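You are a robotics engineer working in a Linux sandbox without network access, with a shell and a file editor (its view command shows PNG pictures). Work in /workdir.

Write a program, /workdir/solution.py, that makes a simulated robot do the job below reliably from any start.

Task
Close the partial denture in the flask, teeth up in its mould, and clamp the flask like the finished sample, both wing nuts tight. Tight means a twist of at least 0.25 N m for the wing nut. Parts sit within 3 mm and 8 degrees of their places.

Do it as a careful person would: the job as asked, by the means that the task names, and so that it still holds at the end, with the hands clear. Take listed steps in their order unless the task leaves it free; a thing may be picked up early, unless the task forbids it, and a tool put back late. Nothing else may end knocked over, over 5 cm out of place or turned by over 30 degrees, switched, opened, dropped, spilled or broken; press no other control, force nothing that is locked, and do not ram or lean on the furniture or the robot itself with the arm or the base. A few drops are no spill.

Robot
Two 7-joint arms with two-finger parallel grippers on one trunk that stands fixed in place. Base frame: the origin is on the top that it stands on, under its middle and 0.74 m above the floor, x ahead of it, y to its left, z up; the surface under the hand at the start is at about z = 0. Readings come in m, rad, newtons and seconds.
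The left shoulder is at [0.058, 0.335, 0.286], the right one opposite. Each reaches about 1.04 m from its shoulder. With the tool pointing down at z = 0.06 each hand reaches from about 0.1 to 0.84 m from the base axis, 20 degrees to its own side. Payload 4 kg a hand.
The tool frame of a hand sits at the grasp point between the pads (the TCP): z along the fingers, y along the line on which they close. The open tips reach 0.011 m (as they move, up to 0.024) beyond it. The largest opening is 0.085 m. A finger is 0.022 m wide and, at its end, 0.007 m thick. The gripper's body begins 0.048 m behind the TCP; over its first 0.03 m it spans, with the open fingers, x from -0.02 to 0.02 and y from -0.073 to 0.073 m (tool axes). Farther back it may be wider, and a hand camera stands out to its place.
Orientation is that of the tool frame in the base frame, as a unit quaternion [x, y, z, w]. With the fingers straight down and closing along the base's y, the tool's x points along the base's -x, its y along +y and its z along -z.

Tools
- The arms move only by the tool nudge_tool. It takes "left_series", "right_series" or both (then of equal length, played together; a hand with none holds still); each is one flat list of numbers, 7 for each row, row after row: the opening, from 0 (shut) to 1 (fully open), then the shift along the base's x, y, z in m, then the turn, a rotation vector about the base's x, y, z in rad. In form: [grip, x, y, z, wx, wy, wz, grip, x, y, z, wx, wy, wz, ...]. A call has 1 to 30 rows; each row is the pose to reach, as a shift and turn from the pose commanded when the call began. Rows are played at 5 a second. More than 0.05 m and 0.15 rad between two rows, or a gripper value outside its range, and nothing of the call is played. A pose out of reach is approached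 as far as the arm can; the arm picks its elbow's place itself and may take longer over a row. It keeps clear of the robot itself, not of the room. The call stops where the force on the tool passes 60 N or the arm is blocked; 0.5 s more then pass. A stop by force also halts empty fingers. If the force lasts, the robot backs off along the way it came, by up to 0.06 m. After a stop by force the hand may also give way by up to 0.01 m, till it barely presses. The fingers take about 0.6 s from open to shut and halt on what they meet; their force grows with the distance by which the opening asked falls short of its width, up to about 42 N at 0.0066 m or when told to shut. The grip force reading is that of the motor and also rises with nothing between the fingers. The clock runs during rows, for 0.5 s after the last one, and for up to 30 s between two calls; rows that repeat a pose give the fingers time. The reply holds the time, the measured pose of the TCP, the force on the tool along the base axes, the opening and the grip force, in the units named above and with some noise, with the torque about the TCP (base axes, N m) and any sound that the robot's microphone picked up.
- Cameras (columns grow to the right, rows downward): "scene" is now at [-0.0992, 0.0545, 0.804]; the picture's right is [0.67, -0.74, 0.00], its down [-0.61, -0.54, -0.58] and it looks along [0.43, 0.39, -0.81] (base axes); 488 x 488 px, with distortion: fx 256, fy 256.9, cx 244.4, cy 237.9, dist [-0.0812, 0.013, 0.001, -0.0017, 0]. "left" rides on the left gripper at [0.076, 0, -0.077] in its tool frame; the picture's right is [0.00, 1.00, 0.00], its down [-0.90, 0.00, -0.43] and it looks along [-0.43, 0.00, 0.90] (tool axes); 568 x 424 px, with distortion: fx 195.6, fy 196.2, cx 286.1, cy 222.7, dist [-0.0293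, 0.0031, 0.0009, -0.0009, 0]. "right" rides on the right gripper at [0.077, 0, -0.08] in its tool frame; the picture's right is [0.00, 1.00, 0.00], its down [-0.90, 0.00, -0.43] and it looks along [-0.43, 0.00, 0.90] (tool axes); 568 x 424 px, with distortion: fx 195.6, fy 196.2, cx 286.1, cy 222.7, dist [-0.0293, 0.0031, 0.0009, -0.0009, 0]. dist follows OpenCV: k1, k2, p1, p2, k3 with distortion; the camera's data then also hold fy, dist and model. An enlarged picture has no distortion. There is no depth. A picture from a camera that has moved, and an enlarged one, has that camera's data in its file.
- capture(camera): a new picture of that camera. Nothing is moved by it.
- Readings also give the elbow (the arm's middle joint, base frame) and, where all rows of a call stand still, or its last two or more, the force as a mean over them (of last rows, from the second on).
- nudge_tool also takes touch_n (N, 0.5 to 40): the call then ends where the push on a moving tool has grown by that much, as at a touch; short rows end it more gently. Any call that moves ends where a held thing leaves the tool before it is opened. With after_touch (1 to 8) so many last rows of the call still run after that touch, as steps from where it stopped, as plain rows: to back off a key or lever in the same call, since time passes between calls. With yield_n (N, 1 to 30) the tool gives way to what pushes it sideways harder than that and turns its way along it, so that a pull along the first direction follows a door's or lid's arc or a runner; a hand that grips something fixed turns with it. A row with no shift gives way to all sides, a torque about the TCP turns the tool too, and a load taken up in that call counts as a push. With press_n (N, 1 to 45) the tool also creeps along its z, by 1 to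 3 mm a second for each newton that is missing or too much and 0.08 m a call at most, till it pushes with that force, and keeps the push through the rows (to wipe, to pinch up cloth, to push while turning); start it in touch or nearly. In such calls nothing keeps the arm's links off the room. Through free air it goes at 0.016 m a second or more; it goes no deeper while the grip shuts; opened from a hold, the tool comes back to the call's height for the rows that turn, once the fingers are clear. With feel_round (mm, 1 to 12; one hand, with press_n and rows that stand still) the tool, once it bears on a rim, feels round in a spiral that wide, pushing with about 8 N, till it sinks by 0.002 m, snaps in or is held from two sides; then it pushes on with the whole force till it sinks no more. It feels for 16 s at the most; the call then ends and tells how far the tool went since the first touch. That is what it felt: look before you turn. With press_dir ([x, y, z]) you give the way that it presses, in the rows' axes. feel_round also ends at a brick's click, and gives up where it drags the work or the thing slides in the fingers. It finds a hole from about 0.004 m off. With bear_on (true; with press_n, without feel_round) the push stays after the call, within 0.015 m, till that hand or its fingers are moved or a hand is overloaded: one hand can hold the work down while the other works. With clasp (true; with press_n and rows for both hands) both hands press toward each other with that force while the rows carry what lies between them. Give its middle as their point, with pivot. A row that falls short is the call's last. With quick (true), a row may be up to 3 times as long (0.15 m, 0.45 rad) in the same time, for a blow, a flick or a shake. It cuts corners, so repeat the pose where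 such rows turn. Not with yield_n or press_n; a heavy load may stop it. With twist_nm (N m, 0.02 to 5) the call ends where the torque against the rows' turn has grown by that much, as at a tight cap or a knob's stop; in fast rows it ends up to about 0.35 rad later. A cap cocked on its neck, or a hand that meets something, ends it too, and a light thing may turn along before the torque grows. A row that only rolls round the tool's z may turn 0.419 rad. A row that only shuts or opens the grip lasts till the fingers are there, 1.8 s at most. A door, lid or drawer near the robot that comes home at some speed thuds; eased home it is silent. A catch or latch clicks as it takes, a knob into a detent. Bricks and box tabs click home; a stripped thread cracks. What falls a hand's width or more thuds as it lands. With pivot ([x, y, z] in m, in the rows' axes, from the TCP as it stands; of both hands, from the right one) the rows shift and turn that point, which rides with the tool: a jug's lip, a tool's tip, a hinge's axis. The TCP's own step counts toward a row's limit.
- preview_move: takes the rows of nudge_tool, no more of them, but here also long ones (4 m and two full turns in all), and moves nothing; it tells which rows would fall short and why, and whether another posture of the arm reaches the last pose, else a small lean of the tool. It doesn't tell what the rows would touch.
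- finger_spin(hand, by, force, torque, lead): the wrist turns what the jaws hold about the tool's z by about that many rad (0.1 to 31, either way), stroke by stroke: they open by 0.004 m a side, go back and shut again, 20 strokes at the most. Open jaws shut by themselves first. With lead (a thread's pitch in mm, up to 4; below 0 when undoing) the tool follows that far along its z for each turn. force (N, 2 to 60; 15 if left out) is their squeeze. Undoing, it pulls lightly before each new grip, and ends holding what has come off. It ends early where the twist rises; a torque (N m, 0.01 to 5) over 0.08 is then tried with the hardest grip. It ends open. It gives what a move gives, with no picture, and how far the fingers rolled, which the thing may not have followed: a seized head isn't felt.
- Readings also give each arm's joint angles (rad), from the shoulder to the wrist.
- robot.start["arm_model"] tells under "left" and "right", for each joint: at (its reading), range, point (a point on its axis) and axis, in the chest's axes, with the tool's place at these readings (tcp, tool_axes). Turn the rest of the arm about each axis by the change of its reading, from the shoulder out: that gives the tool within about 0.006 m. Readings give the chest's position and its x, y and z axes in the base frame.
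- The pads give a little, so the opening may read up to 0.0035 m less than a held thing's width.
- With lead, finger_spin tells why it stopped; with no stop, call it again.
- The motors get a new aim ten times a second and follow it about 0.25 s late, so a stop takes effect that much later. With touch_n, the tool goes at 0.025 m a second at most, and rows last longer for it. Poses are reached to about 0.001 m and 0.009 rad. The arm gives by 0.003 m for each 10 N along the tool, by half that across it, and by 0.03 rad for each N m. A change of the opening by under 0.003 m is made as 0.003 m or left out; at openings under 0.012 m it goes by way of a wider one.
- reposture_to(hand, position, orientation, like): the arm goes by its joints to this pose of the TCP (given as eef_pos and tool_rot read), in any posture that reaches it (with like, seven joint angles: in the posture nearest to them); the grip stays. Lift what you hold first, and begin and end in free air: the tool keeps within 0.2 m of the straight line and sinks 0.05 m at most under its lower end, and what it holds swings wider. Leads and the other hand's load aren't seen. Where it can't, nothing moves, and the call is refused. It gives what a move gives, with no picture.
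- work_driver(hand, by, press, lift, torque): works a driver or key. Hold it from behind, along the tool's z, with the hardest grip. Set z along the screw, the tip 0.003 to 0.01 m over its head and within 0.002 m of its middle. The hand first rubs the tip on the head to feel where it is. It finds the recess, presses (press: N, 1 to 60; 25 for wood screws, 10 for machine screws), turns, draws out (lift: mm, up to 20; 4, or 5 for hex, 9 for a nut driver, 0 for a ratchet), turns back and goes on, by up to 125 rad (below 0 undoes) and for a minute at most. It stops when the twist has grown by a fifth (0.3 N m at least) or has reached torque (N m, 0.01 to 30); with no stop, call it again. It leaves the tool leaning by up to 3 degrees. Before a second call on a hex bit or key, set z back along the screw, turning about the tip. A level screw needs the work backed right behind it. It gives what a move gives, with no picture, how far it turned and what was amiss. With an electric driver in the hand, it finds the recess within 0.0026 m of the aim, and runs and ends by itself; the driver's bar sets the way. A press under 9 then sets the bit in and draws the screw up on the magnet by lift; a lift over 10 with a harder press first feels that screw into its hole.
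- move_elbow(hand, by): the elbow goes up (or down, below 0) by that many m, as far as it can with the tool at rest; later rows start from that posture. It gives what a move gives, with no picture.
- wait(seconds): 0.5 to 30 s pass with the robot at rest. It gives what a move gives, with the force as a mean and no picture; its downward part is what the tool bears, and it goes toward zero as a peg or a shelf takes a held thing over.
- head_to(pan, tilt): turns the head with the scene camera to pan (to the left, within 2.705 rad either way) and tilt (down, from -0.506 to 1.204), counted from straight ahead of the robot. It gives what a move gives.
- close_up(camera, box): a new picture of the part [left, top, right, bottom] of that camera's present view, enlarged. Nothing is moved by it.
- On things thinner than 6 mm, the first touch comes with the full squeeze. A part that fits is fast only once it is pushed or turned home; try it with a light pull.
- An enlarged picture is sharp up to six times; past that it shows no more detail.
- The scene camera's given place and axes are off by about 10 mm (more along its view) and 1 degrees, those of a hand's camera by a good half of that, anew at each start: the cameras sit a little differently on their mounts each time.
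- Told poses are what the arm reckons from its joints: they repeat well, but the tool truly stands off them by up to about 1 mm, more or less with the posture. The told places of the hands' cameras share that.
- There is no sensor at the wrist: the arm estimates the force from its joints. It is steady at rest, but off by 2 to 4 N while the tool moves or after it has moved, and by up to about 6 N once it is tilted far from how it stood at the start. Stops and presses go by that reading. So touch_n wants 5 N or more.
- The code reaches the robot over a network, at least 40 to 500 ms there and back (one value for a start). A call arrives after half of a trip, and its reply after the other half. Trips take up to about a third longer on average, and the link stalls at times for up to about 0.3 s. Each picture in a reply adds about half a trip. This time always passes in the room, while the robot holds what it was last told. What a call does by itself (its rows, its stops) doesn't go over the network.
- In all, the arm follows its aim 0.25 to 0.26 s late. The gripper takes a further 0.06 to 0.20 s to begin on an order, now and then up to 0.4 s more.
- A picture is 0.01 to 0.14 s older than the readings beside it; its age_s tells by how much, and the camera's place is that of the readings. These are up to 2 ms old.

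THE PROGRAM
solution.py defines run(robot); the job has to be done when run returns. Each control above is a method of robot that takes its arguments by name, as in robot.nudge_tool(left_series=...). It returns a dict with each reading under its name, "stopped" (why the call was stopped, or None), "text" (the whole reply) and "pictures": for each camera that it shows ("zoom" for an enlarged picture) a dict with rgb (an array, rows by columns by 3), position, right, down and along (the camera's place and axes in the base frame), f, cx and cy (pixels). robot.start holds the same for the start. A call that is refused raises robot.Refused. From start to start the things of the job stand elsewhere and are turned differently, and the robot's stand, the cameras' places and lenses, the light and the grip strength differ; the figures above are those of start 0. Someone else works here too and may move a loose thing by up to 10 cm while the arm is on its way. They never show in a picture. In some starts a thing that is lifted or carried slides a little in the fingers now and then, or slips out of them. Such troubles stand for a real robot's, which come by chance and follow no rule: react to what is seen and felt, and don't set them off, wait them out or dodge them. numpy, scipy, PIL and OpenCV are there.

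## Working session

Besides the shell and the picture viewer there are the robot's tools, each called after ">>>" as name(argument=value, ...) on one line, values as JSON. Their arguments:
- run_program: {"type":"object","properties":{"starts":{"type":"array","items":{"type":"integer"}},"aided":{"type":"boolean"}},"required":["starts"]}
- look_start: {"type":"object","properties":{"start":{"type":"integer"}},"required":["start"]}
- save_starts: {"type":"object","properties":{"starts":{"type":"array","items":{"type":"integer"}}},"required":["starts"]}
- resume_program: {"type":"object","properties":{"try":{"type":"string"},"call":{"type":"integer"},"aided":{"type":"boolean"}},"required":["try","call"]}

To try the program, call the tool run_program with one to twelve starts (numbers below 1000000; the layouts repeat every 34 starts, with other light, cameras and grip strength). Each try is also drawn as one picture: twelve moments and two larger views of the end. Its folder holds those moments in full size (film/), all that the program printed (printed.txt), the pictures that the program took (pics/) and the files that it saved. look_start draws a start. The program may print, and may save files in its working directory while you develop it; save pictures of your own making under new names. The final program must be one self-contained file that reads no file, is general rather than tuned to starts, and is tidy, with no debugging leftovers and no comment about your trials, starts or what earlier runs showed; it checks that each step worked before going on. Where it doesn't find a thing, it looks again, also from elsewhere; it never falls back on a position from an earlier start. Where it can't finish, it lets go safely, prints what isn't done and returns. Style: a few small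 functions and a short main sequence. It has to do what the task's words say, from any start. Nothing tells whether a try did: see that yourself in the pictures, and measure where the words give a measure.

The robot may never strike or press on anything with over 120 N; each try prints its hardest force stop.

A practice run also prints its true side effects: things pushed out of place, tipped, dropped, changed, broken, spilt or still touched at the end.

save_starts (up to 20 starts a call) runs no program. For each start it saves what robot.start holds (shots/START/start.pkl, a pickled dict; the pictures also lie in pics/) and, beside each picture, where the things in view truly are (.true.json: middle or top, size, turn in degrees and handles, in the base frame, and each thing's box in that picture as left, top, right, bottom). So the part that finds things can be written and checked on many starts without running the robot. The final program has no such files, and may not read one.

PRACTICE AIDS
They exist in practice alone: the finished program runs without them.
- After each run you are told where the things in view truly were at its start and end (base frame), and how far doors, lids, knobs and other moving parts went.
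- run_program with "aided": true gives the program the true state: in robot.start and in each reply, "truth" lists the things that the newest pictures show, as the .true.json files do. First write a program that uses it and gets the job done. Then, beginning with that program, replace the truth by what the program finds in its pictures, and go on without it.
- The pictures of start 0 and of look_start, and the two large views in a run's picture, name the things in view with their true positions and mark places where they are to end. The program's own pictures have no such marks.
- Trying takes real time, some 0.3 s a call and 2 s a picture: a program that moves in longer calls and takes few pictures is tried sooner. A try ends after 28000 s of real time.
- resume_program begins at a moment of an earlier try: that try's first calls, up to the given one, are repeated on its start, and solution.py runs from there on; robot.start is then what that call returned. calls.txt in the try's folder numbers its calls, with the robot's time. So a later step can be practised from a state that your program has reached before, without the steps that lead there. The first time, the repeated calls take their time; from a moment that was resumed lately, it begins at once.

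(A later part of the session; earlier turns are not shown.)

>>> run_program(starts=[2000,2001,2002,2003,2004,2005,2006,2007,2008,2009,2010,2011], aided=false)

```text
start 2000: the program ran to its end; ended at 961 s after 591 calls; force stops 0; side effects: none; picture: runs/057_start2000/film.png
truly, at the start (base frame, m): flask clamp middle [0.441, 0.294, 0.047], turned -78.0 degrees; lower flask half middle [0.241, 0.571, 0.016], turned -24.0 degrees; partial denture middle [0.476, 0.791, 0.008], turned 143.0 degrees; flask ring middle [0.467, 0.604, 0.012], turned 93.0 degrees; flask lid middle [0.386, 0.455, 0.008], turned -69.0 degrees; pressure bar middle [0.293, 0.302, 0.005], turned 132.0 degrees; wing nut middle [0.494, 0.449, 0.009], turned 75.0 degrees; wing nut middle [0.378, 0.735, 0.009], turned 83.0 degrees; folded yellow t-shirt middle [0.352, -0.105, 0.031], turned 91.0 degrees; folded yellow t-shirt middle [0.349, -0.109, 0.01], turned 89.0 degrees
truly, at the end (base frame, m): flask clamp middle [0.44, 0.294, 0.047], turned -78.0 degrees; lower flask half middle [0.44, 0.295, 0.028], turned -78.0 degrees; partial denture middle [0.441, 0.295, 0.037], turned -79.0 degrees; flask ring middle [0.44, 0.295, 0.046], turned -78.0 degrees; flask lid middle [0.44, 0.295, 0.059], turned 102.0 degrees; pressure bar middle [0.441, 0.294, 0.072], turned 101.0 degrees; wing nut middle [0.452, 0.237, 0.087], turned 138.0 degrees; wing nut middle [0.429, 0.351, 0.087], turned -41.0 degrees; finished sample middle [0.104, 0.52, 0.049], turned 105.0 degrees; sample sign middle [-0.011, 0.52, 0.081], turned 90.0 degrees
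truly, parts that move: teal box right back ear turns from 90 (shut) to 0 (open) degrees: 0 at the start, 0 to 0 on the way, 0 at the end
The denture is closed in the flask, and both wing nuts are tight.

start 2001: the program ran to its end; ended at 810 s after 553 calls; force stops 0; side effects: none; picture: runs/057_start2001/film.png
truly, at the start (base frame, m): flask clamp middle [0.443, 0.579, 0.047], turned 11.0 degrees; lower flask half middle [0.419, 0.255, 0.016], turned -79.0 degrees; partial denture middle [0.483, 0.353, 0.008], turned 140.0 degrees; flask ring middle [0.297, 0.588, 0.012], turned 10.0 degrees; flask lid middle [0.363, 0.429, 0.008], turned -70.0 degrees; pressure bar middle [0.289, 0.322, 0.005], turned 94.0 degrees; wing nut middle [0.257, 0.758, 0.009], turned 48.0 degrees; wing nut middle [0.208, 0.478, 0.009], turned 175.0 degrees; folded yellow t-shirt middle [0.352, -0.105, 0.031], turned 91.0 degrees; folded yellow t-shirt middle [0.349, -0.109, 0.01], turned 89.0 degrees; finished sample middle [0.104, 0.52, 0.049], turned 105.0 degrees
truly, at the end (base frame, m): flask clamp middle [0.44, 0.582, 0.047], turned 9.0 degrees; lower flask half middle [0.44, 0.582, 0.028], turned 9.0 degrees; partial denture middle [0.44, 0.582, 0.037], turned 9.0 degrees; flask ring middle [0.44, 0.582, 0.046], turned -171.0 degrees; flask lid middle [0.439, 0.582, 0.059], turned 9.0 degrees; pressure bar middle [0.441, 0.582, 0.072], turned 9.0 degrees; wing nut middle [0.383, 0.573, 0.087], turned 61.0 degrees; wing nut middle [0.498, 0.591, 0.087], turned -120.0 degrees; finished sample middle [0.104, 0.52, 0.049], turned 105.0 degrees; sample sign middle [-0.011, 0.52, 0.081], turned 90.0 degrees
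truly, parts that move: teal box right back ear turns from 90 (shut) to 0 (open) degrees: 0 at the start, 0 to 0 on the way, 0 at the end
The denture is closed in the flask, and both wing nuts are tight.

start 2002: the program ran to its end; ended at 1209 s after 641 calls; force stops 0; side effects: none; picture: runs/057_start2002/film.png
truly, at the start (base frame, m): flask clamp middle [0.157, -0.154, 0.047], turned 7.0 degrees; lower flask half middle [0.054, 0.114, 0.016], turned -40.0 degrees; partial denture middle [0.283, -0.286, 0.008], turned -132.0 degrees; flask ring middle [-0.014, -0.151, 0.012], turned 90.0 degrees; flask lid middle [0.156, 0.0, 0.008], turned -110.0 degrees; pressure bar middle [0.294, 0.053, 0.005], turned -113.0 degrees; wing nut middle [0.278, -0.176, 0.009], turned 42.0 degrees; wing nut middle [0.139, -0.345, 0.009], turned -110.0 degrees; sample sign middle [0.511, -0.12, 0.081], turned -90.0 degrees; pumice tub middle [0.536, 0.19, 0.05], turned -70.0 degrees; finished sample middle [0.396, -0.12, 0.049], turned -75.0 degrees; gauze box middle [0.546, -0.34, 0.03], turned -99.0 degrees
truly, at the end (base frame, m): flask clamp middle [0.494, 0.402, 0.047], turned 176.0 degrees; lower flask half middle [0.494, 0.402, 0.028], turned -4.0 degrees; partial denture middle [0.494, 0.401, 0.037], turned -4.0 degrees; flask ring middle [0.493, 0.401, 0.046], turned 176.0 degrees; flask lid middle [0.494, 0.401, 0.059], turned -4.0 degrees; pressure bar middle [0.493, 0.402, 0.072], turned -4.0 degrees; wing nut middle [0.436, 0.406, 0.087], turned 43.0 degrees; wing nut middle [0.551, 0.397, 0.087], turned 25.0 degrees; folded yellow t-shirt middle [0.148, 0.505, 0.031], turned -89.0 degrees; folded yellow t-shirt middle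 [0.151, 0.509, 0.01], turned -91.0 degrees
Trouble: the pressure bar slipped out of the fingers
Trouble: the wing nut slipped out of the fingers
The denture is closed in the flask, and both wing nuts are tight.

start 2003: the program ran to its end; ended at 921 s after 631 calls; force stops 0; side effects: none; picture: runs/057_start2003/film.png
truly, at the start (base frame, m): flask clamp middle [0.259, 0.503, 0.047], turned 94.0 degrees; lower flask half middle [0.378, 0.482, 0.016], turned 145.0 degrees; partial denture middle [0.2, 0.618, 0.008], turned -133.0 degrees; flask ring middle [0.126, 0.768, 0.012], turned 73.0 degrees; flask lid middle [0.335, 0.298, 0.008], turned -11.0 degrees; pressure bar middle [0.138, 0.403, 0.005], turned 95.0 degrees; wing nut middle [0.308, 0.703, 0.009], turned -89.0 degrees; wing nut middle [0.337, 0.627, 0.009], turned -108.0 degrees; folded yellow t-shirt middle [0.252, -0.105, 0.031], turned 91.0 degrees; folded yellow t-shirt middle [0.249, -0.109, 0.01], turned 89.0 degrees; finished sample middle [0.004, 0.52, 0.049], turned 105.0 degrees; gauze box middle [-0.146, 0.74, 0.03], turned 81.0 degrees
truly, at the end (base frame, m): flask clamp middle [0.223, 0.739, 0.047], turned 79.0 degrees; lower flask half middle [0.223, 0.738, 0.028], turned -101.0 degrees; partial denture middle [0.223, 0.739, 0.037], turned -100.0 degrees; flask ring middle [0.224, 0.738, 0.046], turned 79.0 degrees; flask lid middle [0.224, 0.739, 0.059], turned 79.0 degrees; pressure bar middle [0.223, 0.738, 0.072], turned 79.0 degrees; wing nut middle [0.234, 0.796, 0.087], turned 129.0 degrees; wing nut middle [0.212, 0.682, 0.087], turned 126.0 degrees; finished sample middle [0.004, 0.52, 0.049], turned 105.0 degrees
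Trouble: the lower flask half slipped out of the fingers
The denture is closed in the flask, and both wing nuts are tight.

start 2004: the program ran to its end; ended at 1005 s after 611 calls; force stops 0; side effects: none; picture: runs/057_start2004/film.png
truly, at the start (base frame, m): flask clamp middle [0.121, 0.639, 0.047], turned -132.0 degrees; lower flask half middle [0.329, 0.363, 0.016], turned -72.0 degrees; partial denture middle [0.366, 0.579, 0.008], turned 163.0 degrees; flask ring middle [0.33, 0.493, 0.012], turned 112.0 degrees; flask lid middle [0.009, 0.212, 0.008], turned 34.0 degrees; pressure bar middle [0.209, 0.366, 0.005], turned 90.0 degrees; wing nut middle [0.322, 0.706, 0.009], turned -146.0 degrees; wing nut middle [0.128, 0.445, 0.009], turned -166.0 degrees; folded yellow t-shirt middle [0.202, -0.155, 0.031], turned 91.0 degrees; folded yellow t-shirt middle [0.199, -0.159, 0.01], turned 89.0 degrees; finished sample middle [-0.046, 0.47, 0.049], turned 105.0 degrees
truly, at the end (base frame, m): flask clamp middle [0.117, 0.642, 0.047], turned -133.0 degrees; lower flask half middle [0.117, 0.641, 0.028], turned 48.0 degrees; partial denture middle [0.117, 0.641, 0.037], turned 48.0 degrees; flask ring middle [0.118, 0.641, 0.046], turned 48.0 degrees; flask lid middle [0.118, 0.641, 0.059], turned 48.0 degrees; pressure bar middle [0.117, 0.641, 0.072], turned 47.0 degrees; wing nut middle [0.078, 0.599, 0.087], turned -97.0 degrees; wing nut middle [0.157, 0.684, 0.087], turned -94.0 degrees
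The denture is closed in the flask, and both wing nuts are tight.

start 2005: the program ran to its end; ended at 806 s after 593 calls; force stops 0; side effects: none; picture: runs/057_start2005/film.png
truly, at the start (base frame, m): flask clamp middle [0.484, 0.32, 0.047], turned 112.0 degrees; lower flask half middle [0.498, 0.496, 0.016], turned -163.0 degrees; partial denture middle [0.311, 0.638, 0.008], turned 11.0 degrees; flask ring middle [0.361, 0.524, 0.012], turned 3.0 degrees; flask lid middle [0.348, 0.339, 0.008], turned -80.0 degrees; pressure bar middle [0.236, 0.45, 0.005], turned 123.0 degrees; wing nut middle [0.404, 0.443, 0.009], turned 156.0 degrees; wing nut middle [0.222, 0.624, 0.009], turned -74.0 degrees; folded yellow t-shirt middle [0.352, -0.105, 0.031], turned 91.0 degrees; folded yellow t-shirt middle [0.349, -0.109, 0.01], turned 89.0 degrees; finished sample middle [0.104, 0.52, 0.049], turned 105.0 degrees
truly, at the end (base frame, m): flask clamp middle [0.484, 0.32, 0.047], turned 112.0 degrees; lower flask half middle [0.484, 0.32, 0.028], turned 112.0 degrees; partial denture middle [0.484, 0.321, 0.037], turned 112.0 degrees; flask ring middle [0.484, 0.32, 0.046], turned -68.0 degrees; flask lid middle [0.484, 0.32, 0.059], turned -68.0 degrees; pressure bar middle [0.484, 0.32, 0.072], turned 113.0 degrees; wing nut middle [0.462, 0.373, 0.087], turned -30.0 degrees; wing nut middle [0.506, 0.266, 0.087], turned 150.0 degrees; finished sample middle [0.104, 0.52, 0.049], turned 105.0 degrees; sample sign middle [-0.011, 0.52, 0.081], turned 90.0 degrees
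truly, parts that move: teal box right back ear turns from 90 (shut) to 0 (open) degrees: 0 at the start, 0 to 0 on the way, 0 at the end
The denture is closed in the flask, and both wing nuts are tight.

start 2006: the program ran to its end; ended at 1169 s after 701 calls; force stops 0; side effects: none; picture: runs/057_start2006/film.png
truly, at the start (base frame, m): flask clamp middle [0.429, 0.599, 0.047], turned 1.0 degrees; lower flask half middle [0.467, 0.446, 0.016], turned 173.0 degrees; partial denture middle [0.223, 0.511, 0.008], turned -144.0 degrees; flask ring middle [0.246, 0.714, 0.012], turned -63.0 degrees; flask lid middle [0.338, 0.425, 0.008], turned 58.0 degrees; pressure bar middle [0.211, 0.355, 0.005], turned 92.0 degrees; wing nut middle [0.254, 0.597, 0.009], turned 69.0 degrees; wing nut middle [0.353, 0.73, 0.009], turned 139.0 degrees; folded yellow t-shirt middle [0.352, -0.105, 0.031], turned 91.0 degrees; folded yellow t-shirt middle [0.349, -0.109, 0.01], turned 89.0 degrees; finished sample middle [0.104, 0.52, 0.049], turned 105.0 degrees
truly, at the end (base frame, m): flask clamp middle [0.429, 0.601, 0.047], turned 1.0 degrees; lower flask half middle [0.429, 0.601, 0.028], turned -179.0 degrees; partial denture middle [0.428, 0.6, 0.037], turned -179.0 degrees; flask ring middle [0.429, 0.601, 0.046], turned -179.0 degrees; flask lid middle [0.429, 0.6, 0.059], turned 1.0 degrees; pressure bar middle [0.428, 0.601, 0.072], turned 1.0 degrees; wing nut middle [0.371, 0.6, 0.087], turned 39.0 degrees; wing nut middle [0.487, 0.602, 0.087], turned -143.0 degrees; finished sample middle [0.104, 0.52, 0.049], turned 105.0 degrees; sample sign middle [-0.011, 0.52, 0.081], turned 90.0 degrees
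truly, parts that move: teal box right back ear turns from 90 (shut) to 0 (open) degrees: 0 at the start, 0 to 0 on the way, 0 at the end
Trouble: the flask lid is not where it was
Trouble: the pressure bar slipped out of the fingers
Trouble: the wing nut slipped out of the fingers
The denture is closed in the flask, and both wing nuts are tight.

start 2007: the program ran to its end; ended at 883 s after 635 calls; force stops 0; side effects: none; picture: runs/057_start2007/film.png
truly, at the start (base frame, m): flask clamp middle [0.52, 0.403, 0.047], turned -89.0 degrees; lower flask half middle [0.456, 0.187, 0.016], turned -72.0 degrees; partial denture middle [0.413, 0.732, 0.008], turned 143.0 degrees; flask ring middle [0.329, 0.524, 0.012], turned -170.0 degrees; flask lid middle [0.185, 0.286, 0.008], turned -74.0 degrees; pressure bar middle [0.295, 0.35, 0.005], turned 117.0 degrees; wing nut middle [0.397, 0.364, 0.009], turned 63.0 degrees; wing nut middle [0.449, 0.65, 0.009], turned 21.0 degrees; folded yellow t-shirt middle [0.402, -0.155, 0.031], turned 91.0 degrees; finished sample middle [0.154, 0.47, 0.049], turned 105.0 degrees; folded yellow t-shirt middle [0.399, -0.159, 0.01], turned 89.0 degrees; sample sign middle [0.039, 0.47, 0.081], turned 90.0 degrees
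truly, at the end (base frame, m): flask clamp middle [0.519, 0.403, 0.047], turned -90.0 degrees; lower flask half middle [0.519, 0.403, 0.028], turned 90.0 degrees; partial denture middle [0.519, 0.402, 0.037], turned 90.0 degrees; flask ring middle [0.519, 0.403, 0.046], turned -90.0 degrees; flask lid middle [0.52, 0.402, 0.059], turned -90.0 degrees; pressure bar middle [0.519, 0.403, 0.072], turned -90.0 degrees; wing nut middle [0.518, 0.461, 0.087], turned -44.0 degrees; wing nut middle [0.519, 0.345, 0.087], turned -54.0 degrees; finished sample middle [0.154, 0.47, 0.049], turned 105.0 degrees; sample sign middle [0.039, 0.47, 0.081], turned 90.0 degrees; gauze box middle [0.004, 0.69, 0.03], turned 81.0 degrees
truly, parts that move: teal box right back ear turns from 90 (shut) to 0 (open) degrees: 0 at the start, 0 to 0 on the way, 0 at the end; teal box right lid wing turns from 90 (shut) to 0 (open) degrees: 0 at the start, 0 to 0 on the way, 0 at the end
Trouble: the lower flask half is not where it was
The denture is closed in the flask, and both wing nuts are tight.

start 2008: the program ran to its end; ended at 1563 s after 1011 calls; force stops 0; side effects: none; picture: runs/057_start2008/film.png
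truly, at the start (base frame, m): flask clamp middle [0.449, 0.626, 0.047], turned 101.0 degrees; lower flask half middle [0.482, 0.28, 0.016], turned -41.0 degrees; partial denture middle [0.247, 0.594, 0.008], turned 112.0 degrees; flask ring middle [0.383, 0.404, 0.012], turned -125.0 degrees; flask lid middle [0.356, 0.295, 0.008], turned -29.0 degrees; pressure bar middle [0.241, 0.318, 0.005], turned 76.0 degrees; wing nut middle [0.385, 0.505, 0.009], turned -19.0 degrees; wing nut middle [0.47, 0.487, 0.009], turned -131.0 degrees; folded yellow t-shirt middle [0.352, -0.105, 0.031], turned 91.0 degrees; folded yellow t-shirt middle [0.349, -0.109, 0.01], turned 89.0 degrees; finished sample middle [0.104, 0.52, 0.049], turned 105.0 degrees
truly, at the end (base frame, m): flask clamp middle [0.443, 0.626, 0.047], turned 102.0 degrees; lower flask half middle [0.443, 0.625, 0.028], turned 102.0 degrees; partial denture middle [0.443, 0.625, 0.037], turned 102.0 degrees; flask ring middle [0.443, 0.625, 0.046], turned -78.0 degrees; flask lid middle [0.443, 0.625, 0.059], turned 102.0 degrees; pressure bar middle [0.443, 0.626, 0.072], turned 101.0 degrees; wing nut middle [0.431, 0.682, 0.087], turned 145.0 degrees; wing nut middle [0.455, 0.569, 0.087], turned 149.0 degrees; finished sample middle [0.104, 0.52, 0.049], turned 105.0 degrees; sample sign middle [-0.011, 0.52, 0.081], turned 90.0 degrees
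truly, parts that move: teal box right back ear turns from 90 (shut) to 0 (open) degrees: 0 at the start, 0 to 0 on the way, 0 at the end
Trouble: the fingers did not close on the pressure bar
Trouble: the pressure bar slipped out of the fingers
Trouble: the wing nut slipped out of the fingers
Trouble: the wing nut slipped out of the fingers
Trouble: the wing nut slipped out of the fingers
Trouble: the wing nut slipped out of the fingers
Trouble: the wing nut lies otherwise than it seemed
The denture is closed in the flask, and both wing nuts are tight.

start 2009: the program ran to its end; ended at 1059 s after 684 calls; force stops 0; side effects: none; picture: runs/057_start2009/film.png
truly, at the start (base frame, m): flask clamp middle [0.318, 0.403, 0.047], turned -15.0 degrees; lower flask half middle [0.368, 0.53, 0.016], turned -93.0 degrees; partial denture middle [0.342, 0.648, 0.008], turned 2.0 degrees; flask ring middle [0.261, 0.704, 0.012], turned -132.0 degrees; flask lid middle [0.459, 0.386, 0.008], turned -77.0 degrees; pressure bar middle [0.187, 0.38, 0.005], turned 90.0 degrees; wing nut middle [0.438, 0.714, 0.009], turned -59.0 degrees; wing nut middle [0.163, 0.668, 0.009], turned 120.0 degrees; folded yellow t-shirt middle [0.302, -0.055, 0.031], turned 91.0 degrees; folded yellow t-shirt middle [0.299, -0.059, 0.01], turned 89.0 degrees
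truly, at the end (base frame, m): flask clamp middle [0.351, 0.39, 0.047], turned 78.0 degrees; lower flask half middle [0.351, 0.391, 0.028], turned -102.0 degrees; partial denture middle [0.35, 0.39, 0.037], turned -102.0 degrees; flask ring middle [0.351, 0.391, 0.046], turned -102.0 degrees; flask lid middle [0.352, 0.391, 0.059], turned 78.0 degrees; pressure bar middle [0.351, 0.389, 0.072], turned 78.0 degrees; wing nut middle [0.339, 0.333, 0.087], turned 130.0 degrees; wing nut middle [0.363, 0.447, 0.087], turned -49.0 degrees; finished sample middle [0.054, 0.57, 0.049], turned 105.0 degrees; sample sign middle [-0.061, 0.57, 0.081], turned 90.0 degrees
The denture is closed in the flask, and both wing nuts are tight.

start 2010: the program ran to its end; ended at 1066 s after 701 calls; force stops 0; side effects: none; picture: runs/057_start2010/film.png
truly, at the start (base frame, m): flask clamp middle [0.364, 0.5, 0.047], turned 90.0 degrees; lower flask half middle [0.407, 0.652, 0.016], turned -6.0 degrees; partial denture middle [0.442, 0.47, 0.008], turned 159.0 degrees; flask ring middle [0.275, 0.664, 0.012], turned 45.0 degrees; flask lid middle [0.467, 0.384, 0.008], turned 25.0 degrees; pressure bar middle [0.276, 0.366, 0.005], turned 85.0 degrees; wing nut middle [0.258, 0.538, 0.009], turned -18.0 degrees; wing nut middle [0.34, 0.358, 0.009], turned -148.0 degrees; folded yellow t-shirt middle [0.352, -0.105, 0.031], turned 91.0 degrees; folded yellow t-shirt middle [0.349, -0.109, 0.01], turned 89.0 degrees; finished sample middle [0.104, 0.52, 0.049], turned 105.0 degrees
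truly, at the end (base frame, m): flask clamp middle [0.364, 0.5, 0.047], turned 90.0 degrees; lower flask half middle [0.364, 0.5, 0.028], turned 90.0 degrees; partial denture middle [0.364, 0.5, 0.037], turned 90.0 degrees; flask ring middle [0.364, 0.5, 0.046], turned 90.0 degrees; flask lid middle [0.364, 0.5, 0.059], turned 90.0 degrees; pressure bar middle [0.363, 0.499, 0.072], turned 90.0 degrees; wing nut middle [0.364, 0.442, 0.087], turned 142.0 degrees; wing nut middle [0.364, 0.558, 0.087], turned 138.0 degrees; finished sample middle [0.104, 0.52, 0.049], turned 105.0 degrees; sample sign middle [-0.011, 0.52, 0.081], turned 90.0 degrees
truly, parts that move: teal box right back ear turns from 90 (shut) to 0 (open) degrees: 0 at the start, 0 to 0 on the way, 0 at the end
Trouble: the flask ring slipped out of the fingers
Trouble: the pressure bar slipped out of the fingers
Trouble: the pressure bar slipped out of the fingers
The denture is closed in the flask, and both wing nuts are tight.

start 2011: the program ran to its end; ended at 758 s after 561 calls; force stops 0; side effects: none; picture: runs/057_start2011/film.png
truly, at the start (base frame, m): flask clamp middle [0.426, 0.554, 0.047], turned 92.0 degrees; lower flask half middle [0.319, 0.548, 0.016], turned -104.0 degrees; partial denture middle [0.253, 0.639, 0.008], turned 155.0 degrees; flask ring middle [0.179, 0.664, 0.012], turned 83.0 degrees; flask lid middle [0.45, 0.405, 0.008], turned 74.0 degrees; pressure bar middle [0.278, 0.313, 0.005], turned 67.0 degrees; wing nut middle [0.528, 0.441, 0.009], turned -174.0 degrees; wing nut middle [0.403, 0.824, 0.009], turned 46.0 degrees; gauze box middle [-0.046, 0.74, 0.03], turned 81.0 degrees; finished sample middle [0.104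, 0.52, 0.049], turned 105.0 degrees; folded yellow t-shirt middle [0.352, -0.105, 0.031], turned 91.0 degrees; sample sign middle [-0.011, 0.52, 0.081], turned 90.0 degrees; folded yellow t-shirt middle [0.349, -0.109, 0.01], turned 89.0 degrees
truly, at the end (base frame, m): flask clamp middle [0.42, 0.553, 0.047], turned 88.0 degrees; lower flask half middle [0.421, 0.552, 0.028], turned -92.0 degrees; partial denture middle [0.42, 0.553, 0.037], turned -91.0 degrees; flask ring middle [0.421, 0.552, 0.046], turned 88.0 degrees; flask lid middle [0.421, 0.552, 0.059], turned 88.0 degrees; pressure bar middle [0.42, 0.553, 0.072], turned 88.0 degrees; wing nut middle [0.418, 0.495, 0.087], turned 137.0 degrees; wing nut middle [0.422, 0.611, 0.087], turned -38.0 degrees; finished sample middle [0.104, 0.52, 0.049], turned 105.0 degrees; sample sign middle [-0.011, 0.52, 0.081], turned 90.0 degrees
truly, parts that move: teal box right back ear turns from 90 (shut) to 0 (open) degrees: 0 at the start, 0 to 0 on the way, 0 at the end
The denture is closed in the flask, and both wing nuts are tight.
```

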